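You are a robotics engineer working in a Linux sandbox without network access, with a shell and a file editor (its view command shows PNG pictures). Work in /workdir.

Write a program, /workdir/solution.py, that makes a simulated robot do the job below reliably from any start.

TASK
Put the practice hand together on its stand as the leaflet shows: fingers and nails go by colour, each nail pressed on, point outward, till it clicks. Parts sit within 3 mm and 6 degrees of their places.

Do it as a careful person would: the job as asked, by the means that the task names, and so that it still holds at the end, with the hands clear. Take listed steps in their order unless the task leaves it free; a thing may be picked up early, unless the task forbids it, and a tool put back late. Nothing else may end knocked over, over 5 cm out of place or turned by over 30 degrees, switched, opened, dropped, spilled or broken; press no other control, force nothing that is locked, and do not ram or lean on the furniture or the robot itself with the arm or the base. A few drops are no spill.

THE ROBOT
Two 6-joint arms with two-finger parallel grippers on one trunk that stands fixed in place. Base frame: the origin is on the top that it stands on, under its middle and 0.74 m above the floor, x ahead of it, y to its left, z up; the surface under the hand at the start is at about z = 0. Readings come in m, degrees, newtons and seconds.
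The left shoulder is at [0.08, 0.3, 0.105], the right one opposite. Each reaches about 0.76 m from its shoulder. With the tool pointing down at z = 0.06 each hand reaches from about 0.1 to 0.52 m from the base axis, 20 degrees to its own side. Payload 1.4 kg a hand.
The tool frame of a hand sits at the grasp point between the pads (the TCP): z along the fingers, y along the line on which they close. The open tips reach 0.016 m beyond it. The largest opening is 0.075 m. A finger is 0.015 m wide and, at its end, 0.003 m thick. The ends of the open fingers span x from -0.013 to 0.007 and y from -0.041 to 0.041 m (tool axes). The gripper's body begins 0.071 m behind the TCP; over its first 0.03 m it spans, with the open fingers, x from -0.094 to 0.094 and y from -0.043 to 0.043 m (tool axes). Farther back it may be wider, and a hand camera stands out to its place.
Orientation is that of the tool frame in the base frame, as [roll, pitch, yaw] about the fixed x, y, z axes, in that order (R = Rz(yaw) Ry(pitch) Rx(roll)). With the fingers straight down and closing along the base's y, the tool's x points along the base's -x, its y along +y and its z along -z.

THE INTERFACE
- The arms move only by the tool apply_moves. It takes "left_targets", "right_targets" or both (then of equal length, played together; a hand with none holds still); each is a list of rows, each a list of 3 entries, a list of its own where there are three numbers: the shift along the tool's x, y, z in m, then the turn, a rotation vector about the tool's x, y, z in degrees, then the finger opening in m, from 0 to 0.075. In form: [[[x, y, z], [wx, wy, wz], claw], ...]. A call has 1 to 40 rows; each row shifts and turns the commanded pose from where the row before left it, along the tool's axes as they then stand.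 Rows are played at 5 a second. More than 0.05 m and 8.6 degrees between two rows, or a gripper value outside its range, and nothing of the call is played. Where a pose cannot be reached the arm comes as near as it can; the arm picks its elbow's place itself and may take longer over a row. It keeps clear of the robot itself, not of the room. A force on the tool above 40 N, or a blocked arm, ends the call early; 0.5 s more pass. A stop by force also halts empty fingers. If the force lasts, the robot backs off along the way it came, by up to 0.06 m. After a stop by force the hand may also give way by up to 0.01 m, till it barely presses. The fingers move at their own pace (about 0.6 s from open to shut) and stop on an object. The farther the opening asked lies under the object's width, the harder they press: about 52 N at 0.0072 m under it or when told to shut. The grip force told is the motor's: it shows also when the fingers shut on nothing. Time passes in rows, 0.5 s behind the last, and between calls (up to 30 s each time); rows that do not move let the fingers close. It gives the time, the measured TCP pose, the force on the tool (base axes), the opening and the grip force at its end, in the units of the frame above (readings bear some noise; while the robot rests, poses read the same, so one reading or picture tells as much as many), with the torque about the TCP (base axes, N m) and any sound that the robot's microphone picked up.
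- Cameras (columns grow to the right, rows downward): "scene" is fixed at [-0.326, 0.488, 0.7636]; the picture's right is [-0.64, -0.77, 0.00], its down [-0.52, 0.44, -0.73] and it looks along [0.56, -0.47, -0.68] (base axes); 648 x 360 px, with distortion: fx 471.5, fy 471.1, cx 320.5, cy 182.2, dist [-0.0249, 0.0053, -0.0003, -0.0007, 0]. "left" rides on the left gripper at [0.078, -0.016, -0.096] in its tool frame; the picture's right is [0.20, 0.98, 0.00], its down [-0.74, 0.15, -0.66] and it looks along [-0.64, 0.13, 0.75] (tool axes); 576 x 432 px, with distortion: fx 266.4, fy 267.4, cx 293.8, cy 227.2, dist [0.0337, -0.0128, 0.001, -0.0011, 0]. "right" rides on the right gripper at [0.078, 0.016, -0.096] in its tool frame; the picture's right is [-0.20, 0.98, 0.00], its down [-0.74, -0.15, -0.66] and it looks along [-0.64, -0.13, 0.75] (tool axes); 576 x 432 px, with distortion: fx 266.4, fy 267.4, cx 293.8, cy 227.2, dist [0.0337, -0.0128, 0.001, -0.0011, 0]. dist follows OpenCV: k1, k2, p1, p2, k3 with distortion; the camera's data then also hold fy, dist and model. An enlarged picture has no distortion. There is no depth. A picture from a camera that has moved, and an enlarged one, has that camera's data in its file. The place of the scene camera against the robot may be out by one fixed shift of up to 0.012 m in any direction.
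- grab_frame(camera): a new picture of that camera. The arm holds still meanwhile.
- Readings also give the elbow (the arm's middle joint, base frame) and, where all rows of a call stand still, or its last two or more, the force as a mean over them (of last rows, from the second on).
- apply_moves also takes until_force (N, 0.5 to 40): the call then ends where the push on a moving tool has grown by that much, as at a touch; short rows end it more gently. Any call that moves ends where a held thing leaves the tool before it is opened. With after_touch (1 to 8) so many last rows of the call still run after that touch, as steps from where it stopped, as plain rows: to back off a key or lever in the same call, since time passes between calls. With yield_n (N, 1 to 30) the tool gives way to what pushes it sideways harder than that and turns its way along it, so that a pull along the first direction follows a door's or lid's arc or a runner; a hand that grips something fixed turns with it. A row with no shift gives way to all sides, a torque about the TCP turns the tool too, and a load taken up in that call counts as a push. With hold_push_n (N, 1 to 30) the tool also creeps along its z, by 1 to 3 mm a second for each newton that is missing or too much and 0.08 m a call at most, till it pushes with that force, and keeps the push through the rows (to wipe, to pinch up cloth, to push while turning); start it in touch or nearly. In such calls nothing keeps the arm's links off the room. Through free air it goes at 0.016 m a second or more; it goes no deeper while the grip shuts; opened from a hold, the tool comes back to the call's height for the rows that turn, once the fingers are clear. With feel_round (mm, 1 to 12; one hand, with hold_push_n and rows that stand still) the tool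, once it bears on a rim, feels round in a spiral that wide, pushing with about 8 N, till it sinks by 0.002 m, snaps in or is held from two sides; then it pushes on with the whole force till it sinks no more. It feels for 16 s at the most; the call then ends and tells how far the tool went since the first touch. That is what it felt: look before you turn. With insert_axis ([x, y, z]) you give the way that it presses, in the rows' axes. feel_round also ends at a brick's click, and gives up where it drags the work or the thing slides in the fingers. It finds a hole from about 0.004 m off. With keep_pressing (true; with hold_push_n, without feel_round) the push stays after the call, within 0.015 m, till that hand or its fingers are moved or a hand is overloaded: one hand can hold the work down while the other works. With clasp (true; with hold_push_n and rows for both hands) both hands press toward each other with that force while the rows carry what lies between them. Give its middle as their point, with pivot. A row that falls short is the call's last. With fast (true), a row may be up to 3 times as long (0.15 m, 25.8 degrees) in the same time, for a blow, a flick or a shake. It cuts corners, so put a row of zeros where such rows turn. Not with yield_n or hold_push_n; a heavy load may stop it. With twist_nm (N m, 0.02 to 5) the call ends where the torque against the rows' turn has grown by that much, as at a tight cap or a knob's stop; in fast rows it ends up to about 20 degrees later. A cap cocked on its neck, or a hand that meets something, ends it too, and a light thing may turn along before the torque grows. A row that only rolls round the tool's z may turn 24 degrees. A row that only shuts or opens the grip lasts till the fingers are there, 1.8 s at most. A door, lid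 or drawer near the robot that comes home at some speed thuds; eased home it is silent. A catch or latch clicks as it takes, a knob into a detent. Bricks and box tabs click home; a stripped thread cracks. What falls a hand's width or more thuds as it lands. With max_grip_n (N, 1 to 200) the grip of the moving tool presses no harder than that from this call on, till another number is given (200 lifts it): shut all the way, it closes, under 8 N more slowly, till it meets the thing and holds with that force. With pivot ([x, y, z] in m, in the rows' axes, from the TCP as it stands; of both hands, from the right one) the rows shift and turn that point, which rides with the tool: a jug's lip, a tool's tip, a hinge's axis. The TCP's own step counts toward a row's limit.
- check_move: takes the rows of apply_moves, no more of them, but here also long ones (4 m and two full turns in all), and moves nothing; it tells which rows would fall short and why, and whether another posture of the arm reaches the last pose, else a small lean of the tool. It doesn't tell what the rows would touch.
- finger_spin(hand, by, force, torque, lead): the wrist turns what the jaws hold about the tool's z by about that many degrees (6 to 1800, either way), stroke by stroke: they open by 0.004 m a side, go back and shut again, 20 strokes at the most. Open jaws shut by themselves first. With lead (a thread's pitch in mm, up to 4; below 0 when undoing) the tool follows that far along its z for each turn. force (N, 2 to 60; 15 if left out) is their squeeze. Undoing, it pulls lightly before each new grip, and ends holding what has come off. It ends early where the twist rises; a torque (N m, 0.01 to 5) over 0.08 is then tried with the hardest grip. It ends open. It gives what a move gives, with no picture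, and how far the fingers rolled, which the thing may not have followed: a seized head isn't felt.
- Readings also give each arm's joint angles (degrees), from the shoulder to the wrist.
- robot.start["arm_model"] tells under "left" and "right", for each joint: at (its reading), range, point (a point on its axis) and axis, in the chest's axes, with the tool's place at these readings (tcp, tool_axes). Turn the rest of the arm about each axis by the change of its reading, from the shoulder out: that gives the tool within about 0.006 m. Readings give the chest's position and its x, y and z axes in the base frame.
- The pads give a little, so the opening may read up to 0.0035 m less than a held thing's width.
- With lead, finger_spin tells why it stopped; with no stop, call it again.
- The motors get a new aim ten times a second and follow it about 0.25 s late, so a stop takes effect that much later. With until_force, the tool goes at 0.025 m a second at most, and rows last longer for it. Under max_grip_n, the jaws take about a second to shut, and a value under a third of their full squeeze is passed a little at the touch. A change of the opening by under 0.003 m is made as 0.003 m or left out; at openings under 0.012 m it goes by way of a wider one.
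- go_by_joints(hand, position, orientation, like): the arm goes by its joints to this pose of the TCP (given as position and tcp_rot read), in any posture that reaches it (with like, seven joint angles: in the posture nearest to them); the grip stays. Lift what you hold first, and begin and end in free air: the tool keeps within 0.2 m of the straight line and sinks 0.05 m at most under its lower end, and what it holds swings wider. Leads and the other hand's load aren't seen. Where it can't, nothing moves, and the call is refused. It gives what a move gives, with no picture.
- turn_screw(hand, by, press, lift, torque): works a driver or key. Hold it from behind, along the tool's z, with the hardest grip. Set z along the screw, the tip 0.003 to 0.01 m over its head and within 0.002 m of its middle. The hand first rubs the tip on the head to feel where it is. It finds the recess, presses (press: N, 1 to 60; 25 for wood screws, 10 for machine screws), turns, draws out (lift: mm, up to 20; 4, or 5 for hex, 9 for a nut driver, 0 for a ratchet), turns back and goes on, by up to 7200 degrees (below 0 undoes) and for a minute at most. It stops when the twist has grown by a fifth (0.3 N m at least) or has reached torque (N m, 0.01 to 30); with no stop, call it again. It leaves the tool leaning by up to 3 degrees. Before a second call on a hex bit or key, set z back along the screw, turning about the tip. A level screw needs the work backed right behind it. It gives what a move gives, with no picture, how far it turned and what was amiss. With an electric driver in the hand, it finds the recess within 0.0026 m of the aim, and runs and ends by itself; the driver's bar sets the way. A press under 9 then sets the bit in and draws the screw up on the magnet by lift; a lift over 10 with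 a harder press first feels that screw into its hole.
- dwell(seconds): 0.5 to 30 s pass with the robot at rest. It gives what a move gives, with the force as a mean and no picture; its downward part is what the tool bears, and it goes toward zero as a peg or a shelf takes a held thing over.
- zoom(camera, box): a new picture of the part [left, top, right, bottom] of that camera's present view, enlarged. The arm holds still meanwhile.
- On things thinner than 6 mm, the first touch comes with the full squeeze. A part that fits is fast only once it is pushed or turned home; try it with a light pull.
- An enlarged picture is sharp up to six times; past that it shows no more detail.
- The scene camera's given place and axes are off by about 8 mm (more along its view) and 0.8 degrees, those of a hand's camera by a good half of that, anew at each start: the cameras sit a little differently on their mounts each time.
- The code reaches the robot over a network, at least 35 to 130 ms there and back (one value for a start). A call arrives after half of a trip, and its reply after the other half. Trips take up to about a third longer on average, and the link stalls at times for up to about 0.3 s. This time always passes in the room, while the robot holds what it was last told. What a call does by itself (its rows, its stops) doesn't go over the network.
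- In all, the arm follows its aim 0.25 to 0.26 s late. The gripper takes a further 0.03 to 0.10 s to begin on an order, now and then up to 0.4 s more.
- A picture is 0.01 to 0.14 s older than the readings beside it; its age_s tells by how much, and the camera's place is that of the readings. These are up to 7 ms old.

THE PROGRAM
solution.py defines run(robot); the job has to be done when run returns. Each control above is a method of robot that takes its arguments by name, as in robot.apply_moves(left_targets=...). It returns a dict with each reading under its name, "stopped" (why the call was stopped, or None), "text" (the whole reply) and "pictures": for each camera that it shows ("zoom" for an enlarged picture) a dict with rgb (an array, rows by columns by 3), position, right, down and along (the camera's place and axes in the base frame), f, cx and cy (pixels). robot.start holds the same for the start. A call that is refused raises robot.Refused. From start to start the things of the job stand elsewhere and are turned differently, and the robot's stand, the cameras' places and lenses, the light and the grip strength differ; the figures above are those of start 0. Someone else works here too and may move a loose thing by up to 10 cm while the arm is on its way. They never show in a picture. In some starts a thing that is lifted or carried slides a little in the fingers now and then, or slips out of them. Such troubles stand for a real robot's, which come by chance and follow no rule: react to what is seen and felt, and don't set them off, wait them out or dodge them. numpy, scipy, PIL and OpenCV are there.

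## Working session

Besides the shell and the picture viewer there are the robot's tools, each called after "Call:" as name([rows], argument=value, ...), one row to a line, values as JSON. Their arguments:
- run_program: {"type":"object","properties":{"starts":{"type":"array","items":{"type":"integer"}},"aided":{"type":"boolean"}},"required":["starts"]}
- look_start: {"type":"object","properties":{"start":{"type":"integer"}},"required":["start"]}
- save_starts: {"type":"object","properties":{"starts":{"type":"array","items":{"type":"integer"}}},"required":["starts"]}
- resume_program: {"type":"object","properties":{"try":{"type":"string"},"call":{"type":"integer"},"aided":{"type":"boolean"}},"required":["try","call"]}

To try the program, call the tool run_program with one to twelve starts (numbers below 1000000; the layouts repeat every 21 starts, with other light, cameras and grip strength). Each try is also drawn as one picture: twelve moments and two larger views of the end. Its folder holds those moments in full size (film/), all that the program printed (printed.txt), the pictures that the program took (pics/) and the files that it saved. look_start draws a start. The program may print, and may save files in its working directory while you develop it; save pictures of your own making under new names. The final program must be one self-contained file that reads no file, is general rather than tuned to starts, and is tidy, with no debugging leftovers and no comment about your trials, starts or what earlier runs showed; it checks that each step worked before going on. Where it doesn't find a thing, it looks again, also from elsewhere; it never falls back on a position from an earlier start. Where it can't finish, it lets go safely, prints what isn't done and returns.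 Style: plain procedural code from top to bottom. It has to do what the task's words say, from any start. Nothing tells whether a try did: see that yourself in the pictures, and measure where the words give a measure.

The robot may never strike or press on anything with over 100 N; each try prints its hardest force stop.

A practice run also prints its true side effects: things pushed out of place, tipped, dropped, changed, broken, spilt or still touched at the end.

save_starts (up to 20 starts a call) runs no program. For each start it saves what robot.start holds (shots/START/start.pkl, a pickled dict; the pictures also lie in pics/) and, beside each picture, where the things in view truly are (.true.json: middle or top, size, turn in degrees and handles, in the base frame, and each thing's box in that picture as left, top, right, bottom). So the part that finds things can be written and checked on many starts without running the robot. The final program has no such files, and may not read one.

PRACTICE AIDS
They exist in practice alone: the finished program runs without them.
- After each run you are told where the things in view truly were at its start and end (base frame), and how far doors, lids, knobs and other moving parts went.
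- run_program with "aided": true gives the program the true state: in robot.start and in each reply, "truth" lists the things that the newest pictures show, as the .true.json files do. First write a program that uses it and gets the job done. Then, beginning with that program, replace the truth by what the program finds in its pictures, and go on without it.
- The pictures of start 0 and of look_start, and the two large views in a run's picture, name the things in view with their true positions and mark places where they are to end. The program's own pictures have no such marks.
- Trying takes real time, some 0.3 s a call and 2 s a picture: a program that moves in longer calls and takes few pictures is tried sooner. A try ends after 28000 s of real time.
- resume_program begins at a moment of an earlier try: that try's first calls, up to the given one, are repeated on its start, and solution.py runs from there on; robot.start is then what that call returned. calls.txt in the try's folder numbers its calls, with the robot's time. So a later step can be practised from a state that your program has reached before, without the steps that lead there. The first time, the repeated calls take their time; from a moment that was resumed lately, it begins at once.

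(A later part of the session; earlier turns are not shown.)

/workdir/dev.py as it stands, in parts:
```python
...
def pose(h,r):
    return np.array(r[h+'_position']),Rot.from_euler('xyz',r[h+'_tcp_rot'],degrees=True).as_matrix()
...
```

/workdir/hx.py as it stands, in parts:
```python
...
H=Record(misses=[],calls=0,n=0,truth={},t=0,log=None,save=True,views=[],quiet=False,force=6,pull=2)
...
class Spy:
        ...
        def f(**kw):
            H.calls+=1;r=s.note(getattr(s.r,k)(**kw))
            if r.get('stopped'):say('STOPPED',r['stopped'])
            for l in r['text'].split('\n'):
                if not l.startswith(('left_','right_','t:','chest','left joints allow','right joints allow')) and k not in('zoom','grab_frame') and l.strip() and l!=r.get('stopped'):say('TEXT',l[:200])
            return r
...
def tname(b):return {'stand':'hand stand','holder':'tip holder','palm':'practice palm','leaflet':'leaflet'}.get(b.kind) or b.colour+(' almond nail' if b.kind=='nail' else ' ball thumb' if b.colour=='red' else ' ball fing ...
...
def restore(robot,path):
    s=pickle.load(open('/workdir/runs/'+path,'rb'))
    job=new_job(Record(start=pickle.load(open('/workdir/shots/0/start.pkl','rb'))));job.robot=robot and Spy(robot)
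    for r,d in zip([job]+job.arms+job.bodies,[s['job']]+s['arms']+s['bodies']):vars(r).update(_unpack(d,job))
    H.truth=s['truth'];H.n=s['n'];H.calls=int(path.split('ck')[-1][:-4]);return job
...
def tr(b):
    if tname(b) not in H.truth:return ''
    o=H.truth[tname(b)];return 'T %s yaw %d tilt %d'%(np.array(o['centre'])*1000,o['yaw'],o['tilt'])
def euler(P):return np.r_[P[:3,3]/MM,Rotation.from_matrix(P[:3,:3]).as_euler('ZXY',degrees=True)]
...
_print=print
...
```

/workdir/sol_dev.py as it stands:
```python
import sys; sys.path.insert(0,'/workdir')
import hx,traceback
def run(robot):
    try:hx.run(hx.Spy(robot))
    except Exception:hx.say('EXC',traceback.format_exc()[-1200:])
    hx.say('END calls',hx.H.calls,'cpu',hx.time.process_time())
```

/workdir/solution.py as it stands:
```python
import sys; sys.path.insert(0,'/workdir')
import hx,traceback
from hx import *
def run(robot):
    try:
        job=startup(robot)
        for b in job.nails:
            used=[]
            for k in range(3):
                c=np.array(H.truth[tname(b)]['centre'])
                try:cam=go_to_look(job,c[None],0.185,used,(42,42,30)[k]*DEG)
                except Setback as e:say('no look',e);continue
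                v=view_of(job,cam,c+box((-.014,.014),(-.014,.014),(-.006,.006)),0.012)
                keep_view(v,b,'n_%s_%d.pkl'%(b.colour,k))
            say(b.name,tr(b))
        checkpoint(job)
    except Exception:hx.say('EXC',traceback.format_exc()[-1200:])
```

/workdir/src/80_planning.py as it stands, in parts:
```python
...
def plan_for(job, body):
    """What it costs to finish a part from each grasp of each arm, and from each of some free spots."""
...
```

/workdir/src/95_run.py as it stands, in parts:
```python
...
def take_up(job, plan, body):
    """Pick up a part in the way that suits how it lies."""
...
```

```bash
cd /workdir && ls runs/042_start443/*.pkl && cat > o1.py <<'E'
import sys,glob,time
import hx
from hx import *
hx.say=lambda *a:hx._print(*a)
class Stop(Exception):pass
def fake(job,arm,body,grasp,opening,short):
    hx._print('  reach',arm.side,euler(body.pose@grasp),opening);raise Stop
hx.reach_down=fake
for s in sys.argv[1:]:
    ck=sorted(glob.glob('runs/042_start%s/ck*.pkl'%s),key=lambda f:int(f.split('ck')[-1][:-4]))[-1]
    job=restore(None,ck[5:])
    for b in job.nails:
        if b.pose is None:continue
        t=H.truth[tname(b)]
        if t['tilt']<35 and abs(t['centre'][2])<.025 and t['centre'][0]<.6 and s!='443':continue
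        hx._print(s,b.name,euler(b.pose),tr(b))
        t0=time.time()
        try:
            plan=plan_for(job,b);take_up(job,plan,b)
        except Stop:pass
        except Setback as e:hx._print('  setback',e)
        hx._print('  %.1fs'%(time.time()-t0))
E
python3 o1.py 443 446 448 453 458 452 455 445 2>&1 | cut -c1-170
```

```text
runs/042_start443/ck112.pkl
runs/042_start443/ck82.pkl
runs/042_start443/n_blue_0.pkl
runs/042_start443/n_blue_1.pkl
runs/042_start443/n_blue_2.pkl
runs/042_start443/n_green_0.pkl
runs/042_start443/n_green_1.pkl
runs/042_start443/n_green_2.pkl
runs/042_start443/n_purple_0.pkl
runs/042_start443/n_purple_1.pkl
runs/042_start443/n_purple_2.pkl
runs/042_start443/n_red_0.pkl
runs/042_start443/n_red_1.pkl
runs/042_start443/n_red_2.pkl
runs/042_start443/n_yellow_0.pkl
runs/042_start443/n_yellow_1.pkl
runs/042_start443/n_yellow_2.pkl
443 red nail [289.9   2.1   5.1 -90.2 -24.3  -2.3] T [290.   0.   6.] yaw -93 tilt 24
pick left [ -2.2  -1.4  15.4  90.   -8.  180. ] cost 1.7
  reach left [ 294.9    4.9   19.6    4.1   -9.4 -155.4] 0.026199999999999998
  1.1s
443 yellow nail [125.2 134.7   6.6 108.2 -25.9   2. ] T [124. 130.   9.] yaw -98 tilt 41
pinch right merit 0.8 opening 27 [ -0.    1.6  10.7  88.6   0.3 153.3] [[0.  4.9 1.7]]
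  reach right [ 119.4  133.1   15.5 -164.     1.5  179.3] 0.02712457719997379
  6.3s
443 green nail [342.6 -72.1  20.2 179.4  -0.5  -0.1] T [346. -74.  20.] yaw -4 tilt 0
pick left [ -0.   -2.9  15.4  90.    0.  171. ] cost 2.8
  reach left [342.6 -69.4  35.6 -90.6  -0.1 171.5] 0.026199999999999998
  1.0s
443 blue nail [ 289.   -79.2    5.8 -167.9    0.8   -0. ] T [287. -80.  11.] yaw -167 tilt 42
pinch right merit 0.7 opening 44 [  -0.2    1.7   12.1  175.8    9.5 -179.7] [[0.9 0.  2.8]]
  reach right [ 289.5  -80.6   18.     7.8    8.8 -179.7] 0.04356228984895054
  6.2s
443 purple nail [236.1 -13.3   4.5 176.4  -0.4   1. ] T [236. -15.   6.] yaw -154 tilt 24
pick left [   0.     0.1   15.1   90.     0.  -171. ] cost 0.1
  reach left [ 235.9  -13.4   19.6  -93.6    1.  -170.6] 0.026199999999999998
  1.0s
446 blue nail [376.9 -88.2  10.4 -78.4 -23.2   1.5] T [375. -93.  11.] yaw 108 tilt 42
pick right [ -2.2  -8.4  14.9  90.   -8.  135. ] cost 2.2
  reach right [374.7 -86.8  27.5  14.2  -6.  158.4] 0.026199999999999998
  0.9s
448 red nail [293.1 140.2   5.4  42.  -25.3   0.8] T [293. 142.   6.] yaw -117 tilt 170
pick left [   0.    -5.1   15.1  -90.     0.  -171. ] cost 1.6
  reach left [292.  141.7  21.2 -48.4  -0.8 163.7] 0.026199999999999998
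  1.0s
448 purple nail [174.6 -39.5   6.1  92.6 -22.9   0.9] T [174. -36.   5.] yaw -72 tilt 42
pick left [ -0.   -4.4  15.7  90.    0.  162. ] cost 1.1
  reach left [ 172.5  -39.4   22.3 -177.7    0.8 -175.1] 0.026199999999999998
  1.0s
453 blue nail [ 394.9 -361.5    5.7  -57.1  -24.1    0.8] T [ 399. -364.    5.] yaw 153 tilt 42
pick right [ -0.   -4.4  15.7  90.    0.  162. ] cost 3.4
  reach right [ 397.  -360.4   21.9   32.6    0.7 -173.9] 0.026199999999999998
  0.9s
458 yellow nail [ 321.7 -364.5    5.7  127.2  -25.    -0.2] T [ 718. -337.    6.] yaw 110 tilt 24
pick right [  -6.5   -5.1   13.3  -90.    24.  -171. ] cost 6.3
  reach right [ 324.8 -370.3   19.9   48.    21.8  161.9] 0.026199999999999998
  1.0s
452 blue nail [ 291.8 -155.1    6.    83.2   -0.5   -0.5] T [ 295. -159.    6.] yaw 162 tilt 170
pick right [   0.    -6.5   15.1  -90.    -0.  -162. ] cost 1.1
  reach right [ 298.1 -156.    21.1   -6.8    0.5 -162.5] 0.026199999999999998
  1.0s
455 green nail [ 373.1  -41.     5.5 -101.8  -24.1   -0.8] T [373. -39.   6.] yaw 23 tilt 170
pick right [ -0.   -5.8  15.6  90.   -0.  153. ] cost 1.4
  reach right [374.2 -41.   22.1 -11.4  -0.7 177.1] 0.026199999999999998
  0.9s
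```

```bash
cd /workdir && cp sol_dev.py solution.py && rm -rf src_042 && cp -r src src_042
```

```text
(no output)
```

Call:
run_program(starts=[462,463,464,465,466,467,468,469,470,471,472,473], aided=true)

```text
start 462: the program ran to its end; ended at 1184 s after 936 calls; force stops 0; side effects: none; picture: runs/043_start462/film.png
truly, at the start (base frame, m): hand stand middle [0.361, 0.152, 0.015], turned -92.0 degrees; practice palm middle [0.232, 0.361, 0.011], turned -76.0 degrees; red ball thumb middle [0.146, 0.213, 0.008], turned 160.0 degrees; yellow ball finger middle [0.155, -0.029, 0.008], turned -75.0 degrees; green ball finger middle [0.227, -0.212, 0.008], turned -52.0 degrees; blue ball finger middle [0.256, 0.008, 0.008], turned 85.0 degrees; purple ball finger middle [0.096, -0.099, 0.008], turned 86.0 degrees; red almond nail middle [0.276, -0.124, 0.006], turned -138.0 degrees; yellow almond nail middle [0.446, -0.213, 0.006], turned 86.0 degrees; green almond nail middle [0.448, -0.027, 0.006], turned -69.0 degrees; blue almond nail middle [0.491, -0.132, 0.006], turned -138.0 degrees; purple almond nail middle [0.398, -0.103, 0.006], turned 114.0 degrees; tip holder middle [0.347, -0.105, 0.01], turned 90.0 degrees; leaflet middle [0.628, 0.22, 0.133], turned -86.0 degrees; tall glass middle [0.69, -0.399, 0.075], turned -90.0 degrees
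truly, at the end (base frame, m): hand stand middle [0.361, 0.152, 0.015], turned -92.0 degrees; practice palm middle [0.318, 0.153, 0.023], turned -92.0 degrees; red ball thumb middle [0.341, 0.213, 0.02], turned -30.0 degrees; yellow ball finger middle [0.411, 0.186, 0.02], turned -71.0 degrees; green ball finger middle [0.422, 0.154, 0.02], turned -88.0 degrees; blue ball finger middle [0.414, 0.122, 0.02], turned -104.0 degrees; purple ball finger middle [0.39, 0.096, 0.02], turned -125.0 degrees; red almond nail middle [0.354, 0.234, 0.023], turned -30.0 degrees; yellow almond nail middle [0.444, 0.198, 0.023], turned -71.0 degrees; green almond nail middle [0.461, 0.155, 0.022], turned -88.0 degrees; blue almond nail middle [0.449, 0.113, 0.023], turned -104.0 degrees; purple almond nail middle [0.412, 0.08, 0.021], turned -125.0 degrees

start 463: the program ran to its end; ended at 2477 s after 1701 calls; force stops 0; side effects: none; picture: runs/043_start463/film.png
truly, at the start (base frame, m): hand stand middle [0.508, -0.066, 0.015], turned 9.0 degrees; practice palm middle [0.712, 0.081, 0.011], turned -6.0 degrees; red ball thumb middle [0.04, 0.122, 0.008], turned -101.0 degrees; yellow ball finger middle [0.3, 0.124, 0.008], turned 8.0 degrees; green ball finger middle [0.092, -0.014, 0.008], turned -22.0 degrees; blue ball finger middle [0.352, 0.148, 0.008], turned 15.0 degrees; purple ball finger middle [0.226, 0.085, 0.008], turned 3.0 degrees; red almond nail middle [0.336, 0.011, 0.006], turned -155.0 degrees; yellow almond nail middle [0.176, 0.032, 0.006], turned 51.0 degrees; green almond nail middle [0.377, 0.07, 0.006], turned 52.0 degrees; blue almond nail middle [0.277, -0.236, 0.006], turned 4.0 degrees; purple almond nail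 middle [0.203, -0.147, 0.006], turned 79.0 degrees; leaflet middle [0.58, -0.344, 0.133], turned 175.0 degrees; tip holder middle [0.245, -0.047, 0.01], turned 0.0 degrees
truly, at the end (base frame, m): hand stand middle [0.508, -0.066, 0.015], turned 9.0 degrees; practice palm middle [0.516, -0.108, 0.023], turned 8.0 degrees; red ball thumb middle [0.453, -0.097, 0.02], turned 71.0 degrees; yellow ball finger middle [0.465, -0.024, 0.02], turned 31.0 degrees; green ball finger middle [0.493, -0.007, 0.02], turned 18.0 degrees; blue ball finger middle [0.533, -0.009, 0.02], turned -10.0 degrees; purple ball finger middle [0.445, 0.189, 0.008], turned -50.0 degrees; red almond nail middle [0.429, -0.089, 0.023], turned 71.0 degrees; yellow almond nail middle [0.447, 0.006, 0.022], turned 31.0 degrees; green almond nail middle [0.482, 0.031, 0.023], turned 16.0 degrees; blue almond nail middle [0.119, -0.298, 0.006], turned -87.0 degrees; purple almond nail middle [0.466, 0.207, 0.011], turned -49.0 degrees

start 464: the program ran to its end; ended at 1497 s after 1080 calls; force stops 0; side effects: none; picture: runs/043_start464/film.png
truly, at the start (base frame, m): hand stand middle [0.494, -0.021, 0.015], turned -3.0 degrees; practice palm middle [0.744, -0.133, 0.011], turned 49.0 degrees; red ball thumb middle [0.187, 0.056, 0.008], turned -98.0 degrees; yellow ball finger middle [0.297, 0.069, 0.008], turned 108.0 degrees; green ball finger middle [0.135, 0.162, 0.008], turned 3.0 degrees; blue ball finger middle [0.415, 0.202, 0.008], turned 62.0 degrees; purple ball finger middle [0.211, 0.197, 0.008], turned 159.0 degrees; red almond nail middle [0.29, 0.0, 0.006], turned -93.0 degrees; green almond nail middle [0.346, -0.074, 0.02], turned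 -4.0 degrees; blue almond nail middle [0.287, -0.08, 0.011], turned -167.0 degrees; purple almond nail middle [0.236, -0.015, 0.006], turned -154.0 degrees; leaflet middle [0.446, -0.352, 0.133], turned -178.0 degrees; tip holder middle [0.254, -0.072, 0.01], turned -4.0 degrees
truly, at the end (base frame, m): hand stand middle [0.494, -0.021, 0.015], turned -3.0 degrees; practice palm middle [0.493, -0.064, 0.023], turned -2.0 degrees; red ball thumb middle [0.433, -0.042, 0.02], turned 60.0 degrees; yellow ball finger middle [0.46, 0.028, 0.02], turned 18.0 degrees; green ball finger middle [0.492, 0.04, 0.02], turned 1.0 degrees; blue ball finger middle [0.525, 0.031, 0.02], turned -16.0 degrees; purple ball finger middle [0.551, 0.008, 0.02], turned -35.0 degrees; red almond nail middle [0.412, -0.03, 0.023], turned 60.0 degrees; yellow almond nail middle [0.45, 0.061, 0.023], turned 19.0 degrees; green almond nail middle [0.491, 0.079, 0.022], turned 2.0 degrees; blue almond nail middle [0.535, 0.064, 0.023], turned -16.0 degrees; purple almond nail middle [0.567, 0.03, 0.023], turned -37.0 degrees; leaflet middle [0.446, -0.352, 0.133], turned -178.0 degrees

start 465: the program ran to its end; ended at 1226 s after 876 calls; force stops 0; side effects: work jar of brushes art brush2 was pushed out of place; picture: runs/043_start465/film.png
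truly, at the start (base frame, m): hand stand middle [0.34, -0.091, 0.015], turned 91.0 degrees; practice palm middle [0.126, 0.129, 0.011], turned -6.0 degrees; red ball thumb middle [0.333, -0.534, 0.008], turned 134.0 degrees; yellow ball finger middle [0.261, -0.27, 0.008], turned 26.0 degrees; green ball finger middle [0.157, -0.534, 0.008], turned -19.0 degrees; blue ball finger middle [0.169, -0.258, 0.008], turned 102.0 degrees; purple ball finger middle [0.244, -0.429, 0.008], turned 14.0 degrees; red almond nail middle [0.472, -0.32, 0.006], turned 30.0 degrees; yellow almond nail middle [0.461, -0.372, 0.006], turned -22.0 degrees; green almond nail middle [0.487, -0.264, 0.006], turned 7.0 degrees; blue almond nail middle [0.248, -0.348, 0.006], turned -155.0 degrees; purple almond nail middle [0.295, -0.445, 0.006], turned 51.0 degrees; tip holder middle [0.347, -0.355, 0.01], turned 90.0 degrees; leaflet middle [0.609, 0.003, 0.133], turned -89.0 degrees
truly, at the end (base frame, m): hand stand middle [0.34, -0.091, 0.015], turned 91.0 degrees; practice palm middle [0.383, -0.09, 0.023], turned 91.0 degrees; red ball thumb middle [0.363, -0.15, 0.02], turned 152.0 degrees; yellow ball finger middle [0.292, -0.128, 0.02], turned 112.0 degrees; green ball finger middle [0.279, -0.097, 0.02], turned 95.0 degrees; blue ball finger middle [0.285, -0.063, 0.02], turned 79.0 degrees; purple ball finger middle [0.308, -0.035, 0.02], turned 58.0 degrees; red almond nail middle [0.352, -0.172, 0.023], turned 152.0 degrees; yellow almond nail middle [0.261, -0.141, 0.023], turned 113.0 degrees; green almond nail middle [0.24, -0.1, 0.022], turned 95.0 degrees; blue almond nail middle [0.251, -0.056, 0.022], turned 78.0 degrees; purple almond nail middle [0.284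, -0.021, 0.022], turned 58.0 degrees; tip holder middle [0.345, -0.353, 0.01], turned 90.0 degrees

start 466: the program ran to its end; ended at 2151 s after 1663 calls; force stops 1, the hardest at 40 N; side effects: none; picture: runs/043_start466/film.png
truly, at the start (base frame, m): hand stand middle [0.511, 0.015, 0.015], turned 4.0 degrees; practice palm middle [0.752, 0.102, 0.011], turned -128.0 degrees; red ball thumb middle [0.159, -0.105, 0.008], turned 89.0 degrees; yellow ball finger middle [0.281, 0.048, 0.008], turned -6.0 degrees; green ball finger middle [0.081, 0.156, 0.008], turned 78.0 degrees; blue ball finger middle [0.346, 0.066, 0.008], turned 9.0 degrees; purple ball finger middle [0.198, 0.046, 0.008], turned -91.0 degrees; red almond nail middle [0.275, -0.052, 0.012], turned -36.0 degrees; yellow almond nail middle [0.09, 0.078, 0.006], turned 5.0 degrees; green almond nail middle [0.326, -0.104, 0.006], turned 92.0 degrees; blue almond nail middle [0.229, -0.143, 0.006], turned 173.0 degrees; purple almond nail middle [0.136, 0.026, 0.006], turned 14.0 degrees; leaflet middle [0.552, -0.259, 0.133], turned -176.0 degrees; tip holder middle [0.245, -0.047, 0.01], turned 0.0 degrees; art brush middle [-0.035, -0.405, 0.125], turned -85.0 degrees; art brush middle [-0.045, -0.412, 0.126], turned -82.0 degrees
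truly, at the end (base frame, m): hand stand middle [0.511, 0.015, 0.015], turned 4.0 degrees; practice palm middle [0.515, -0.028, 0.023], turned 5.0 degrees; red ball thumb middle [0.453, -0.012, 0.02], turned 67.0 degrees; yellow ball finger middle [0.47, 0.06, 0.02], turned 29.0 degrees; green ball finger middle [0.502, 0.076, 0.02], turned 8.0 degrees; blue ball finger middle [0.535, 0.071, 0.02], turned -8.0 degrees; purple ball finger middle [0.564, 0.051, 0.02], turned -27.0 degrees; red almond nail middle [0.431, -0.003, 0.024], turned 67.0 degrees; yellow almond nail middle [0.453, 0.09, 0.022], turned 29.0 degrees; green almond nail middle [0.497, 0.114, 0.023], turned 8.0 degrees; blue almond nail middle [0.54, 0.106, 0.022], turned -7.0 degrees; purple almond nail middle [0.577, 0.076, 0.022], turned -27.0 degrees

start 467: the program ran to its end; ended at 1281 s after 949 calls; force stops 1, the hardest at 46 N; side effects: none; picture: runs/043_start467/film.png
truly, at the start (base frame, m): hand stand middle [0.291, 0.148, 0.015], turned -94.0 degrees; practice palm middle [0.331, 0.398, 0.011], turned -25.0 degrees; red ball thumb middle [0.127, -0.064, 0.008], turned 8.0 degrees; yellow ball finger middle [0.125, -0.002, 0.008], turned 89.0 degrees; green ball finger middle [0.24, -0.364, 0.008], turned -67.0 degrees; blue ball finger middle [0.234, -0.008, 0.008], turned 104.0 degrees; purple ball finger middle [0.055, -0.113, 0.008], turned 59.0 degrees; red almond nail middle [0.307, -0.125, 0.006], turned -9.0 degrees; yellow almond nail middle [0.437, -0.271, 0.006], turned 164.0 degrees; green almond nail middle [0.245, -0.108, 0.006], turned -126.0 degrees; purple almond nail middle [0.159, -0.163, 0.006], turned -148.0 degrees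; tip holder middle [0.37, -0.108, 0.01], turned 82.0 degrees; leaflet middle [0.56, 0.117, 0.133], turned -84.0 degrees; tall glass middle [0.64, -0.449, 0.075], turned -90.0 degrees; art brush middle [0.655, -0.435, 0.125], turned 5.0 degrees; art brush middle [0.662, -0.445, 0.126], turned 8.0 degrees
truly, at the end (base frame, m): hand stand middle [0.291, 0.148, 0.015], turned -94.0 degrees; practice palm middle [0.249, 0.15, 0.023], turned -94.0 degrees; red ball thumb middle [0.273, 0.21, 0.02], turned -31.0 degrees; yellow ball finger middle [0.342, 0.182, 0.02], turned -71.0 degrees; green ball finger middle [0.353, 0.149, 0.02], turned -88.0 degrees; blue ball finger middle [0.344, 0.117, 0.02], turned -105.0 degrees; purple ball finger middle [0.32, 0.091, 0.02], turned -125.0 degrees; red almond nail middle [0.285, 0.231, 0.023], turned -32.0 degrees; yellow almond nail middle [0.375, 0.193, 0.022], turned -71.0 degrees; green almond nail middle [0.392, 0.15, 0.023], turned -87.0 degrees; blue almond nail middle [0.378, 0.108, 0.022], turned -104.0 degrees; purple almond nail middle [0.342, 0.075, 0.022], turned -124.0 degrees

start 468: the program ran to its end; ended at 1226 s after 990 calls; force stops 0; side effects: none; picture: runs/043_start468/film.png
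truly, at the start (base frame, m): hand stand middle [0.498, -0.061, 0.015], turned 1.0 degrees; practice palm middle [0.736, -0.002, 0.011], turned 46.0 degrees; red ball thumb middle [0.15, -0.21, 0.008], turned 40.0 degrees; yellow ball finger middle [0.384, 0.168, 0.008], turned 20.0 degrees; green ball finger middle [0.164, 0.081, 0.008], turned -179.0 degrees; blue ball finger middle [0.36, 0.056, 0.008], turned 3.0 degrees; purple ball finger middle [0.276, 0.128, 0.008], turned 83.0 degrees; red almond nail middle [0.291, -0.043, 0.02], turned 0.0 degrees; yellow almond nail middle [0.086, 0.0, 0.006], turned 163.0 degrees; green almond nail middle [0.316, -0.125, 0.006], turned -169.0 degrees; blue almond nail middle [0.245, -0.043, 0.02], turned 0.0 degrees; purple almond nail middle [0.277, 0.057, 0.006], turned 119.0 degrees; leaflet middle [0.455, -0.334, 0.133], turned -173.0 degrees; tip holder middle [0.245, -0.047, 0.01], turned 0.0 degrees
truly, at the end (base frame, m): hand stand middle [0.498, -0.061, 0.015], turned 1.0 degrees; practice palm middle [0.499, -0.103, 0.023], turned 0.0 degrees; red ball thumb middle [0.438, -0.083, 0.02], turned 63.0 degrees; yellow ball finger middle [0.461, -0.012, 0.02], turned 23.0 degrees; green ball finger middle [0.493, 0.0, 0.02], turned 4.0 degrees; blue ball finger middle [0.527, -0.006, 0.02], turned -14.0 degrees; purple ball finger middle [0.554, -0.028, 0.02], turned -33.0 degrees; red almond nail middle [0.416, -0.072, 0.022], turned 63.0 degrees; yellow almond nail middle [0.448, 0.02, 0.023], turned 22.0 degrees; green almond nail middle [0.49, 0.039, 0.022], turned 4.0 degrees; blue almond nail middle [0.535, 0.028, 0.022], turned -14.0 degrees; purple almond nail middle [0.569, -0.006, 0.023], turned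 -34.0 degrees; leaflet middle [0.455, -0.334, 0.133], turned -173.0 degrees

start 469: the program ran to its end; ended at 622 s after 403 calls; force stops 0; side effects: none; picture: runs/043_start469/film.png
truly, at the start (base frame, m): hand stand middle [0.48, -0.054, 0.015], turned -1.0 degrees; practice palm middle [0.72, -0.03, 0.011], turned -162.0 degrees; red ball thumb middle [0.04, 0.078, 0.008], turned 95.0 degrees; yellow ball finger middle [0.289, 0.07, 0.008], turned 0.0 degrees; green ball finger middle [0.142, 0.179, 0.008], turned -53.0 degrees; blue ball finger middle [0.369, 0.141, 0.008], turned 115.0 degrees; purple ball finger middle [0.21, 0.059, 0.008], turned 169.0 degrees; red almond nail middle [0.293, 0.142, 0.006], turned -117.0 degrees; yellow almond nail middle [0.156, 0.01, 0.006], turned 57.0 degrees; green almond nail middle [0.339, 0.041, 0.006], turned -22.0 degrees; blue almond nail middle [0.238, -0.005, 0.006], turned 26.0 degrees; purple almond nail middle [0.174, -0.036, 0.005], turned -72.0 degrees; leaflet middle [0.59, -0.332, 0.133], turned 172.0 degrees; tip holder middle [0.217, -0.074, 0.01], turned -7.0 degrees
truly, at the end (base frame, m): hand stand middle [0.537, -0.056, 0.015], turned -1.0 degrees; practice palm middle [0.724, -0.026, 0.011], turned -158.0 degrees; red ball thumb middle [0.04, 0.078, 0.008], turned 95.0 degrees; yellow ball finger middle [0.289, 0.07, 0.008], turned 0.0 degrees; green ball finger middle [0.142, 0.179, 0.008], turned -53.0 degrees; blue ball finger middle [0.369, 0.141, 0.008], turned 115.0 degrees; purple ball finger middle [0.21, 0.059, 0.008], turned 169.0 degrees; red almond nail middle [0.293, 0.142, 0.006], turned -117.0 degrees; yellow almond nail middle [0.156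, 0.01, 0.006], turned 57.0 degrees; green almond nail middle [0.339, 0.041, 0.006], turned -22.0 degrees; blue almond nail middle [0.238, -0.005, 0.006], turned 26.0 degrees; purple almond nail middle [0.174, -0.036, 0.005], turned -72.0 degrees

start 470: the program ran to its end; ended at 2915 s after 2512 calls; force stops 0; side effects: none; picture: runs/043_start470/film.png
truly, at the start (base frame, m): hand stand middle [0.348, 0.148, 0.015], turned 83.0 degrees; practice palm middle [0.224, 0.454, 0.011], turned 153.0 degrees; red ball thumb middle [0.23, -0.118, 0.008], turned 44.0 degrees; yellow ball finger middle [0.251, -0.046, 0.008], turned -72.0 degrees; green ball finger middle [0.144, -0.245, 0.008], turned 21.0 degrees; blue ball finger middle [0.081, -0.02, 0.008], turned 10.0 degrees; purple ball finger middle [0.173, -0.039, 0.008], turned -173.0 degrees; red almond nail middle [0.381, -0.062, 0.006], turned -88.0 degrees; yellow almond nail middle [0.454, -0.121, 0.006], turned -83.0 degrees; green almond nail middle [0.343, -0.013, 0.02], turned 90.0 degrees; blue almond nail middle [0.32, -0.158, 0.006], turned -103.0 degrees; purple almond nail middle [0.524, -0.086, 0.006], turned -152.0 degrees; leaflet middle [0.629, 0.271, 0.133], turned -85.0 degrees; tip holder middle [0.347, -0.105, 0.01], turned 90.0 degrees; tall glass middle [0.69, -0.399, 0.075], turned -90.0 degrees
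truly, at the end (base frame, m): hand stand middle [0.348, 0.148, 0.015], turned 83.0 degrees; practice palm middle [0.307, 0.155, 0.023], turned -94.0 degrees; red ball thumb middle [0.332, 0.214, 0.02], turned -34.0 degrees; yellow ball finger middle [0.401, 0.185, 0.02], turned -73.0 degrees; blue ball finger middle [0.401, 0.12, 0.02], turned -107.0 degrees; purple ball finger middle [0.376, 0.094, 0.02], turned -127.0 degrees; red almond nail middle [0.346, 0.234, 0.022], turned -32.0 degrees; yellow almond nail middle [0.434, 0.195, 0.023], turned -73.0 degrees; green almond nail middle [0.367, 0.017, 0.02], turned 85.0 degrees; blue almond nail middle [0.435, 0.11, 0.023], turned -107.0 degrees; purple almond nail middle [0.398, 0.077, 0.023], turned -128.0 degrees

start 471: the program ran to its end; ended at 1056 s after 651 calls; force stops 0; side effects: none; picture: runs/043_start471/film.png
truly, at the start (base frame, m): hand stand middle [0.376, 0.197, 0.015], turned 40.0 degrees; practice palm middle [0.533, 0.365, 0.011], turned -67.0 degrees; red ball thumb middle [0.08, -0.123, 0.008], turned -158.0 degrees; yellow ball finger middle [0.164, 0.122, 0.008], turned 44.0 degrees; green ball finger middle [-0.026, 0.116, 0.008], turned -40.0 degrees; blue ball finger middle [0.189, 0.165, 0.008], turned 42.0 degrees; purple ball finger middle [0.138, 0.042, 0.008], turned 50.0 degrees; red almond nail middle [0.342, 0.009, 0.006], turned 21.0 degrees; yellow almond nail middle [0.081, -0.021, 0.006], turned 156.0 degrees; green almond nail middle [0.217, 0.058, 0.006], turned -174.0 degrees; blue almond nail middle [0.313, -0.044, 0.006], turned 12.0 degrees; purple almond nail middle [0.346, -0.078, 0.006], turned 20.0 degrees; art brush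 middle [0.262, -0.452, 0.125], turned -40.0 degrees; art brush middle [0.259, -0.465, 0.126], turned -37.0 degrees; tall glass middle [0.242, -0.452, 0.075], turned -135.0 degrees; tip holder middle [0.206, -0.001, 0.01], turned 45.0 degrees
truly, at the end (base frame, m): hand stand middle [0.376, 0.197, 0.015], turned 40.0 degrees; practice palm middle [0.404, 0.165, 0.023], turned 40.0 degrees; red ball thumb middle [0.344, 0.141, 0.02], turned 102.0 degrees; yellow ball finger middle [0.317, 0.211, 0.02], turned 61.0 degrees; green ball finger middle [-0.026, 0.116, 0.008], turned -40.0 degrees; blue ball finger middle [0.364, 0.258, 0.02], turned 25.0 degrees; purple ball finger middle [0.399, 0.257, 0.02], turned 6.0 degrees; red almond nail middle [0.321, 0.136, 0.023], turned 100.0 degrees; yellow almond nail middle [0.287, 0.228, 0.023], turned 61.0 degrees; green almond nail middle [0.217, 0.058, 0.006], turned -174.0 degrees; blue almond nail middle [0.349, 0.289, 0.023], turned 26.0 degrees; purple almond nail middle [0.397, 0.285, 0.022], turned 5.0 degrees; tip holder middle [0.206, -0.001, 0.01], turned 45.0 degrees; art brush middle [0.259, -0.465, 0.126], turned -37.0 degrees; tall glass middle [0.242, -0.452, 0.075], turned -135.0 degrees

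start 472: the program ran to its end; ended at 1515 s after 1166 calls; force stops 0; side effects: none; picture: runs/043_start472/film.png
truly, at the start (base frame, m): hand stand middle [0.372, 0.131, 0.015], turned -84.0 degrees; practice palm middle [0.337, 0.381, 0.011], turned -68.0 degrees; red ball thumb middle [0.361, -0.351, 0.008], turned 87.0 degrees; green ball finger middle [0.029, -0.118, 0.008], turned 86.0 degrees; blue ball finger middle [0.196, -0.04, 0.008], turned 73.0 degrees; purple ball finger middle [0.26, -0.203, 0.008], turned -53.0 degrees; yellow almond nail middle [0.205, -0.319, 0.006], turned 170.0 degrees; green almond nail middle [0.439, -0.093, 0.006], turned 3.0 degrees; blue almond nail middle [0.399, -0.112, 0.006], turned -177.0 degrees; purple almond nail middle [0.343, -0.201, 0.02], turned 90.0 degrees; tip holder middle [0.347, -0.155, 0.01], turned 90.0 degrees; leaflet middle [0.654, 0.165, 0.133], turned -90.0 degrees; tall glass middle [0.69, -0.449, 0.075], turned -90.0 degrees; art brush middle [0.705, -0.435, 0.125], turned 5.0 degrees; art brush middle [0.697, -0.468, 0.126], turned -72.0 degrees; art brush middle [0.712, -0.445, 0.126], turned 8.0 degrees
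truly, at the end (base frame, m): hand stand middle [0.372, 0.131, 0.015], turned -84.0 degrees; practice palm middle [0.33, 0.126, 0.023], turned -84.0 degrees; red ball thumb middle [0.345, 0.188, 0.02], turned -24.0 degrees; yellow ball finger middle [0.417, 0.171, 0.02], turned -64.0 degrees; green ball finger middle [0.433, 0.141, 0.02], turned -80.0 degrees; blue ball finger middle [0.428, 0.107, 0.02], turned -99.0 degrees; purple ball finger middle [0.408, 0.078, 0.02], turned -120.0 degrees; yellow almond nail middle [0.447, 0.186, 0.022], turned -63.0 degrees; green almond nail middle [0.471, 0.147, 0.022], turned -80.0 degrees; blue almond nail middle [0.463, 0.101, 0.023], turned -98.0 degrees; purple almond nail middle [0.432, 0.064, 0.023], turned -116.0 degrees

start 473: the program ran to its end; ended at 2998 s after 2398 calls; force stops 0; side effects: none; picture: runs/043_start473/film.png
truly, at the start (base frame, m): hand stand middle [0.342, 0.127, 0.015], turned 96.0 degrees; practice palm middle [0.215, 0.363, 0.011], turned -43.0 degrees; yellow ball finger middle [0.207, -0.107, 0.008], turned -85.0 degrees; green ball finger middle [0.208, -0.314, 0.008], turned 154.0 degrees; blue ball finger middle [0.205, -0.049, 0.008], turned -58.0 degrees; purple ball finger middle [0.252, -0.157, 0.008], turned 103.0 degrees; red almond nail middle [0.428, -0.068, 0.006], turned -52.0 degrees; yellow almond nail middle [0.354, -0.289, 0.006], turned -170.0 degrees; green almond nail middle [0.277, -0.031, 0.006], turned -124.0 degrees; blue almond nail middle [0.295, -0.159, 0.006], turned 162.0 degrees; purple almond nail middle [0.215, -0.208, 0.006], turned -27.0 degrees; tip holder middle [0.343, -0.16, 0.01], turned 85.0 degrees; leaflet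 middle [0.656, 0.131, 0.133], turned -92.0 degrees; tall glass middle [0.69, -0.449, 0.075], turned -90.0 degrees; art brush middle [0.705, -0.435, 0.125], turned 5.0 degrees; art brush middle [0.697, -0.468, 0.126], turned -72.0 degrees
truly, at the end (base frame, m): hand stand middle [0.392, 0.195, 0.015], turned 90.0 degrees; practice palm middle [0.434, 0.196, 0.023], turned 90.0 degrees; red ball thumb middle [0.414, 0.135, 0.02], turned 154.0 degrees; yellow ball finger middle [0.343, 0.158, 0.02], turned 112.0 degrees; green ball finger middle [0.473, 0.475, 0.008], turned -50.0 degrees; blue ball finger middle [0.337, 0.224, 0.02], turned 77.0 degrees; purple ball finger middle [0.36, 0.25, 0.02], turned 58.0 degrees; red almond nail middle [0.403, 0.113, 0.023], turned 152.0 degrees; yellow almond nail middle [0.312, 0.146, 0.023], turned 112.0 degrees; green almond nail middle [0.45, 0.507, 0.008], turned 32.0 degrees; blue almond nail middle [0.302, 0.231, 0.023], turned 83.0 degrees; purple almond nail middle [0.337, 0.264, 0.022], turned 57.0 degrees
```

```bash
cd /workdir; for s in 462 464 465 466 467 468 472; do echo == $s; grep -a "SETBACK\|FAILED\|STOPPED\|EXC\|DESYNC\|REFUSED" runs/043_start$s/log.txt | cut -c1-110 | head -20; tail -2 runs/043_start$s/log.txt; done
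```

```text
== 462
[850] SETBACK the left arm cannot reach
[862] SETBACK the left arm cannot reach
[1178] CHECKPOINT 935
[1184] END calls 936 cpu 119.824907641
== 464
[722] SETBACK the left arm stopped short
[726] SETBACK the left arm stopped short
[1063] SETBACK something is in the way of the left hand
[1197] SETBACK the jaws missed the purple nail
[1257] DESYNC right [-9.9 27.1 -3.7  1.   0.1  4.4] at [ 18.   15.4 106.   12.2 -65.1 -56.2]
[1258] SETBACK the right arm was held up
[1294] SETBACK the jaws missed the purple nail
[1344] DESYNC left [-13.7 -25.8   4.5  -4.1  -0.6  -4. ] at [-24.1  30.2  78.3  61.1  72.7  88.9]
[1345] SETBACK the left arm was held up
[1491] CHECKPOINT 1079
[1498] END calls 1080 cpu 169.775700067
== 465
[594] SETBACK something is in the way of the right hand
[604] SETBACK something is in the way of the right hand
[650] STOPPED stopped in row 4 (right hand): the held thing left the tool; the commanded pose is now the measu
[650] SETBACK the blue finger slipped out of the jaws
[1092] STOPPED stopped in row 6 (right hand): the arm was blocked (forearm on something outside); the commande
[1092] SETBACK the right arm stopped short
[1092] SETBACK the right arm cannot reach
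[1092] SETBACK the right arm cannot reach
[1092] SETBACK the right arm cannot reach
[1092] SETBACK the right arm cannot reach
[1092] SETBACK the right arm cannot reach
[1092] SETBACK the right arm cannot reach
[1092] SETBACK the right arm cannot reach
[1092] SETBACK the right arm cannot reach
[1092] SETBACK the right arm cannot reach
[1092] SETBACK the right arm cannot reach
[1092] SETBACK the right arm cannot reach
[1092] SETBACK the right arm cannot reach
[1092] SETBACK the right arm cannot reach
[1092] SETBACK the right arm cannot reach
[1226] TEXT stops so far: 1
[1226] END calls 876 cpu 142.529344571
== 466
[317] SETBACK something is in the way of the left hand
[394] SETBACK something is in the way of the right hand
[555] SETBACK something is in the way of the left hand
[810] SETBACK something is in the way of the right hand
[1332] STOPPED stopped in row 3 (left hand): the force on the tool passed its limit at 40 N (the readings are 
[1332] SETBACK the left arm stopped short
[1337] SETBACK the purple nail is not where it was
[1488] STOPPED stopped in row 2 (left hand): the held thing left the tool; the commanded pose is now the measu
[1488] SETBACK the purple nail slipped out of the jaws
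[1771] STOPPED stopped in row 10 (left hand): the held thing left the tool; the commanded pose is now the meas
[1771] SETBACK the purple nail slipped out of the jaws
[1880] FAILED purple nail TRUE off [-285.1 -166.4  -15.2  -81.7] tilt 24
[1970] SETBACK something is in the way of the left hand
[2110] SETBACK the right arm cannot reach
[2110] SETBACK the right arm cannot reach
[2110] SETBACK the right arm cannot reach
[2110] SETBACK the right arm cannot reach
[2110] SETBACK the right arm cannot reach
[2110] SETBACK the right arm cannot reach
[2110] SETBACK the right arm cannot reach
[2151] TEXT stops so far: 1, the hardest at 40 N
[2151] END calls 1663 cpu 205.061588106
== 467
[626] STOPPED stopped in row 2 (left hand): the force on the tool passed its limit at 46 N (the readings are f
[626] SETBACK the left arm stopped short
[674] STOPPED stopped in row 3 (right hand): the held thing left the tool; the commanded pose is now the measu
[674] SETBACK the yellow nail slipped out of the jaws
[1281] TEXT stops so far: 1, the hardest at 46 N
[1281] END calls 949 cpu 138.08896719
== 468
[826] SETBACK the green nail has shifted in the jaws
[863] SETBACK something is in the way of the right hand
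[1136] SETBACK something is in the way of the right hand
[1149] SETBACK something is in the way of the right hand
[1219] CHECKPOINT 989
[1226] END calls 990 cpu 113.540191668
== 472
[485] SETBACK something is in the way of the right hand
[948] SETBACK the green nail has shifted in the jaws
[1062] SETBACK the green nail is not where it was
[1113] DESYNC left [-11.6 -22.   -4.6   0.1  -0.3  -2.9] at [-14.6  34.7  83.8  48.6  59.1 -80. ]
[1114] SETBACK the left arm was held up
[1151] SETBACK the green nail is not where it was
[1510] CHECKPOINT 1165
[1515] END calls 1166 cpu 150.178207093
```

```bash
cd /workdir && for s in 463 469 470 471 473; do echo == $s; grep -a "SETBACK\|FAILED\|STOPPED\|EXC\|DESYNC\|REFUSED\|DONE" runs/043_start$s/log.txt | cut -c1-80 | sed 's/TRUE off//; s/SETBACK the/S/; s/  */ /g'| head -45 | paste -sd' ' ; done
```

```text
== 463
[206] SETBACK something is in the way of the right hand [209] S palm is not where it was [310] DONE palm [-1. 0.3 0. 0. ] tilt 0 [394] DONE red finger [-0.3 -0.5 -0.5 -1.2] tilt 0 [462] DONE yellow finger [ 0.1 -0.7 -0.5 -2.2] tilt 0 [522] DONE green finger [-0.1 0. -0.5 -0.5] tilt 0 [563] SETBACK something is in the way of the right hand [727] DONE blue finger [-0.2 -1. -0.5 0.8] tilt 0 [771] SETBACK something is in the way of the right hand [791] SETBACK something is in the way of the right hand [818] STOPPED stopped in row 4 (right hand): the held thing left the tool; the c [818] S purple finger slipped out of the jaws [919] SETBACK something is in the way of the left hand [985] SETBACK something is in the way of the right hand [996] SETBACK something is in the way of the right hand [1034] SETBACK something is in the way of the right hand [1055] SETBACK something is in the way of the right hand [1110] DONE purple finger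 [-0.3 -1.4 -0.5 1. ] tilt 0 [1170] DONE red nail [0.6 0.3 1.8 0. ] tilt 2 [1242] DONE yellow nail [-0.3 -0. 0.8 0. ] tilt 4 [1462] DONE green nail [-0.1 -0.9 1.8 -1. ] tilt 4 [1547] STOPPED stopped in row 1 (left hand): the held thing left the tool; the c [1547] S blue nail slipped out of the jaws [1673] STOPPED stopped in row 8 (right hand): the arm was blocked; the commanded [1673] S right arm stopped short [1683] STOPPED stopped in row 4 (right hand): the arm was blocked; the commanded [1683] S right arm stopped short [1709] STOPPED stopped in row 9 (right hand): the held thing left the tool; the  [1709] S blue nail slipped out of the jaws [1724] S blue nail is out of reach [1734] S blue nail is out of reach [1741] S blue nail is out of reach [1747] S blue nail is out of reach [1753] S blue nail is out of reach [1759] S blue nail is out of reach [1765] S blue nail is out of reach [1771] S blue nail is out of reach [1777] S blue nail is out of reach [1783] S blue nail is out of reach [1789] S blue nail is out of reach [1795] S blue nail is out of reach [1801] S blue nail is out of reach [1808] S blue nail is out of reach [1814] S blue nail is out of reach [1820] S blue nail is out of reach
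== 469
[196] S jaws stand on the palm [221] S jaws stand on the palm [245] S jaws stand on the palm [260] S jaws stand on the palm [280] S jaws stand on the palm [298] S jaws stand on the palm [324] S jaws stand on the palm [344] S jaws stand on the palm [356] SETBACK something is in the way of the right hand [369] SETBACK something is in the way of the right hand [387] SETBACK something is in the way of the right hand [400] S palm is not where it was [410] S palm is not where it was [428] S palm is not where it was [457] S jaws stand on the palm [475] S jaws stand on the palm [494] S jaws stand on the palm [508] S jaws stand on the palm [529] S jaws stand on the palm [544] S jaws stand on the palm [562] S jaws stand on the palm [584] S jaws stand on the palm [598] S jaws stand on the palm [615] S jaws stand on the palm [615] FAILED palm [ 172.5 67.8 -12. -157. ] tilt 0
== 470
[124] S palm is not where it was [231] DONE palm [ -14.6 78.3 0. -178. ] tilt 0 [280] DONE red finger [-0.3 0.8 -0.5 -0.2] tilt 0 [334] DONE yellow finger [ 0. -0.1 -0.5 -1.2] tilt 0 [541] S green finger did not go in [694] S green finger did not go in [852] S green finger did not go in [998] S green finger did not go in [998] FAILED green finger [ 0.6 -0. 30.5 -0.5] tilt 1 [1074] DONE blue finger [-1.8 -0. -0.5 0.8] tilt 0 [1126] DONE purple finger [-0.4 0.9 -0.5 -0. ] tilt 0 [1263] DONE red nail [-0.1 0.3 0.8 1. ] tilt 1 [1331] S jaws missed the yellow nail [1505] STOPPED stopped in row 1 (left hand): the held thing left the tool; the c [1505] S yellow nail slipped out of the jaws [1567] DESYNC left [-13. -22.1 -9.4 0.9 0. -2.3] at [-20.4 49. 61.9  [1568] S left arm was held up [1675] S yellow finger is not where it was [1730] DONE yellow nail [-0.1 0. 1.8 0. ] tilt 2 [1763] STOPPED stopped in row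 9 (right hand): the held thing left the tool; the  [1763] S blue nail slipped out of the jaws [1794] STOPPED stopped in row 9 (right hand): the held thing left the tool; the  [1794] S blue nail slipped out of the jaws [1982] DONE blue nail [-0.7 0.1 1.8 1. ] tilt 1 [2056] DONE purple nail [-0.1 0.4 1.8 -1. ] tilt 3 [2073] DONE palm [ -14.6 78.3 0. -178. ] tilt 0 [2073] DONE red finger [ 0. 2.1 -0.5 -0.2] tilt 0 [2115] DONE yellow finger [ 0.8 0.2 -0.5 -1.2] tilt 0 [2238] S green finger did not go in [2407] S green finger did not go in [2563] S green finger did not go in [2689] S green finger did not go in [2840] S green finger did not go in [2840] FAILED green finger [ 0.4 -1.1 28.5 -0.5] tilt 1 [2882] FAILED blue finger [ 0.1 -0.5 -0.5 -0.2] tilt 0 [2909] FAILED purple finger [ 0.5 -0.7 -0.5 -1. ] tilt 0 [2914] DONE red nail [0.4 0. 0.8 2. ] tilt 0 [2914] DONE yellow nail [ 0.1 -0. 1.8 0. ] tilt 1
== 471
[244] DONE palm [-0.4 0.4 0. -0. ] tilt 0 [305] DONE red finger [-0.1 1.3 -0.5 -0.2] tilt 0 [352] DONE yellow finger [ 0.7 -0.1 -0.5 -0.2] tilt 0 [357] S left arm finds no free way [366] S left arm finds no free way [366] S left arm finds no free way [366] S left arm finds no free way [366] S left arm finds no free way [366] S left arm finds no free way [407] S left arm stopped short [410] S left arm stopped short [412] S left arm stopped short [415] S left arm stopped short [418] S left arm stopped short [420] S left arm stopped short [423] S left arm stopped short [426] S left arm stopped short [428] S left arm stopped short [431] S left arm stopped short [434] S left arm stopped short [437] S left arm stopped short [440] S left arm stopped short [442] S left arm stopped short [445] S left arm stopped short [447] S left arm stopped short [450] S left arm stopped short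 [453] S left arm stopped short [453] FAILED green finger [-383.6 198.2 -12.5 -84.5] tilt 0 [453] S left arm finds no free way [453] S left arm finds no free way [523] DONE blue finger [-0.4 -0.5 -0.5 -1.2] tilt 0 [570] DONE purple finger [ 0.1 -0.6 -0.5 -0. ] tilt 0 [622] DONE red nail [ 0.1 0.1 1.8 -2. ] tilt 5 [655] S right arm stopped short [733] DONE yellow nail [ 0.3 -0. 1.8 0. ] tilt 2 [792] DONE blue nail [-0.5 -1.2 1.8 1. ] tilt 3 [870] DONE purple nail [ 0.9 0.7 0.8 -1. ] tilt 5 [879] DONE palm [-0.4 0.4 0. -0. ] tilt 0 [879] DONE red finger [-0.1 1.3 -0.5 -0.2] tilt 0 [879] DONE yellow finger [ 0. -0.1 -0.5 -1.2] tilt 0 [879] S left arm finds no free way [879] S left arm finds no free way [879] S left arm finds no free way [879] S left arm finds no free way [879] S left arm finds no free way
== 473
[307] DONE palm [-0.3 -0.2 0. -1. ] tilt 0 [409] DONE red finger [ 0.2 0.3 -0.5 -0.2] tilt 0 [450] DONE yellow finger [-0.1 0.7 -0.5 0.8] tilt 0 [478] SETBACK something is in the way of the right hand [547] DONE green finger [-1.4 0.1 -0.5 0.5] tilt 0 [598] DONE blue finger [-1.5 0.3 -0.5 0.8] tilt 0 [635] DONE purple finger [-0.9 0.4 -0.5 -0. ] tilt 0 [728] DONE red nail [ 0.3 -0.7 1.8 -2. ] tilt 1 [915] DONE yellow nail [ 0.5 -1.3 1.8 -1. ] tilt 6 [1084] S green finger is not where it was [1091] STOPPED stopped in row 22 (left hand): the held thing left the tool; the  [1091] S green nail slipped out of the jaws [1181] SETBACK something is in the way of the left hand [1232] SETBACK something is in the way of the left hand [1314] SETBACK something is in the way of the left hand [1392] SETBACK something is in the way of the left hand [1427] SETBACK something is in the way of the left hand [1435] DESYNC left [-1.5 -0.6 21.8 0. -0.9 0.4] at [ 14.9 9.3 111.4 58.2  [1436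] S left arm was held up [1442] DESYNC left [ 1.4 -0.7 23.8 -0. -1.4 0.8] at [ 13.6 9.5 110.9 53.  [1443] S left arm was held up [1453] DESYNC left [ 3.5 2. 21.5 0.8 -1.7 -0. ] at [ 7.8 -1.1 126.1 25.7 - [1454] S left arm was held up [1463] DESYNC left [ 0.9 -0.8 21.6 -0.4 -1. 0.5] at [ 18.2 10.7 111.3 42.1  [1464] S left arm was held up [1468] S left arm cannot reach [1522] S green nail is not where it was [1522] FAILED green nail [ 1.2 -3.3 14.9 1. ] tilt 13 [1581] DESYNC right [-9.8 25.4 -3. -0.1 0. 3.8] at [ -0.1 24. 129.1 -41.9  [1582] S right arm was held up [1641] DONE blue nail [-0.7 0.2 1.8 0. ] tilt 3 [1787] DONE purple nail [ 0.2 -0.5 -0.2 -0. ] tilt 1 [1942] S palm did not go in [2081] S palm did not go in [2248] DONE palm [-0.3 0.9 0. 0. ] tilt 0 [2288] DONE red finger [ 0.8 0.9 -0.5 1.8] tilt 0 [2293] DONE yellow finger [ 0.3 -1.2 -0.5 -0.2] tilt 0 [2709] S green finger is not where it was [2915] FAILED green finger [ 248.9 -93. -12.5 -144.5] tilt 90 [2967] FAILED blue finger [-0.4 0.2 -0.5 -0.2] tilt 0 [2994] FAILED purple finger [-1.2 -1. -0.5 -0. ] tilt 0 [2998] DONE red nail [ 0.2 0.2 1.8 -2. ] tilt 1 [2998] DONE yellow nail [ 0.5 -1.3 1.8 0. ] tilt 4
```

```bash
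cd /workdir && grep -a "stand" runs/043_start470/log.txt | cut -c1-170 | head -30
```

```text
[22] glimpse stand 0.99 True 0.68 158 [343.8 149.2  -0.1  82.5   0.8  -0.1]
[33] fit 9 left stand m0.87 n149 s1.7 [ 0.3 -0.7 -0.6 -0.   0.2  0.1]
[55] fit 15 left stand m0.88 n123 s0.9 [-0.3 -0.3  0.1  0.  -0.  -0. ]
[117] examine stand True 0.73 lead 0.08 [343.3 149.7   0.  -97.4  -0.1  -0.1] T [348. 148.  15.] yaw 83 tilt 0
[180] fit 40 left stand m0.99 n136 s2.9 [ 5.  -0.5 -0.  -0.1 -0.   0.2]
[182] fit 42 left stand m0.91 n141 s1.8 [ 0.4 -0.8 -0.5 -0.1  0.1  0. ]
[188] fit 43 left stand m0.93 n145 s0.9 [ 0.1  0.1 -0.2 -0.  -0.1  0. ]
[213] fit 48 left stand m0.99 n149 s1.1 [ 0.4  0.2 -0.5 -0.1  0.   0.1]
[216] fit 50 left stand m0.99 n152 s1.3 [-0.2 -0.4 -0.4 -0.1  0.1 -0.1]
[218] fit 51 left stand m0.99 n159 s0.9 [ 0.3 -0.2 -0.2 -0.1  0.1 -0. ]
[1517] fit 273 left stand m0.59 n41 s1.1 [ 0.9  0.7 -0.2  0.1 -0.1  0. ]
```

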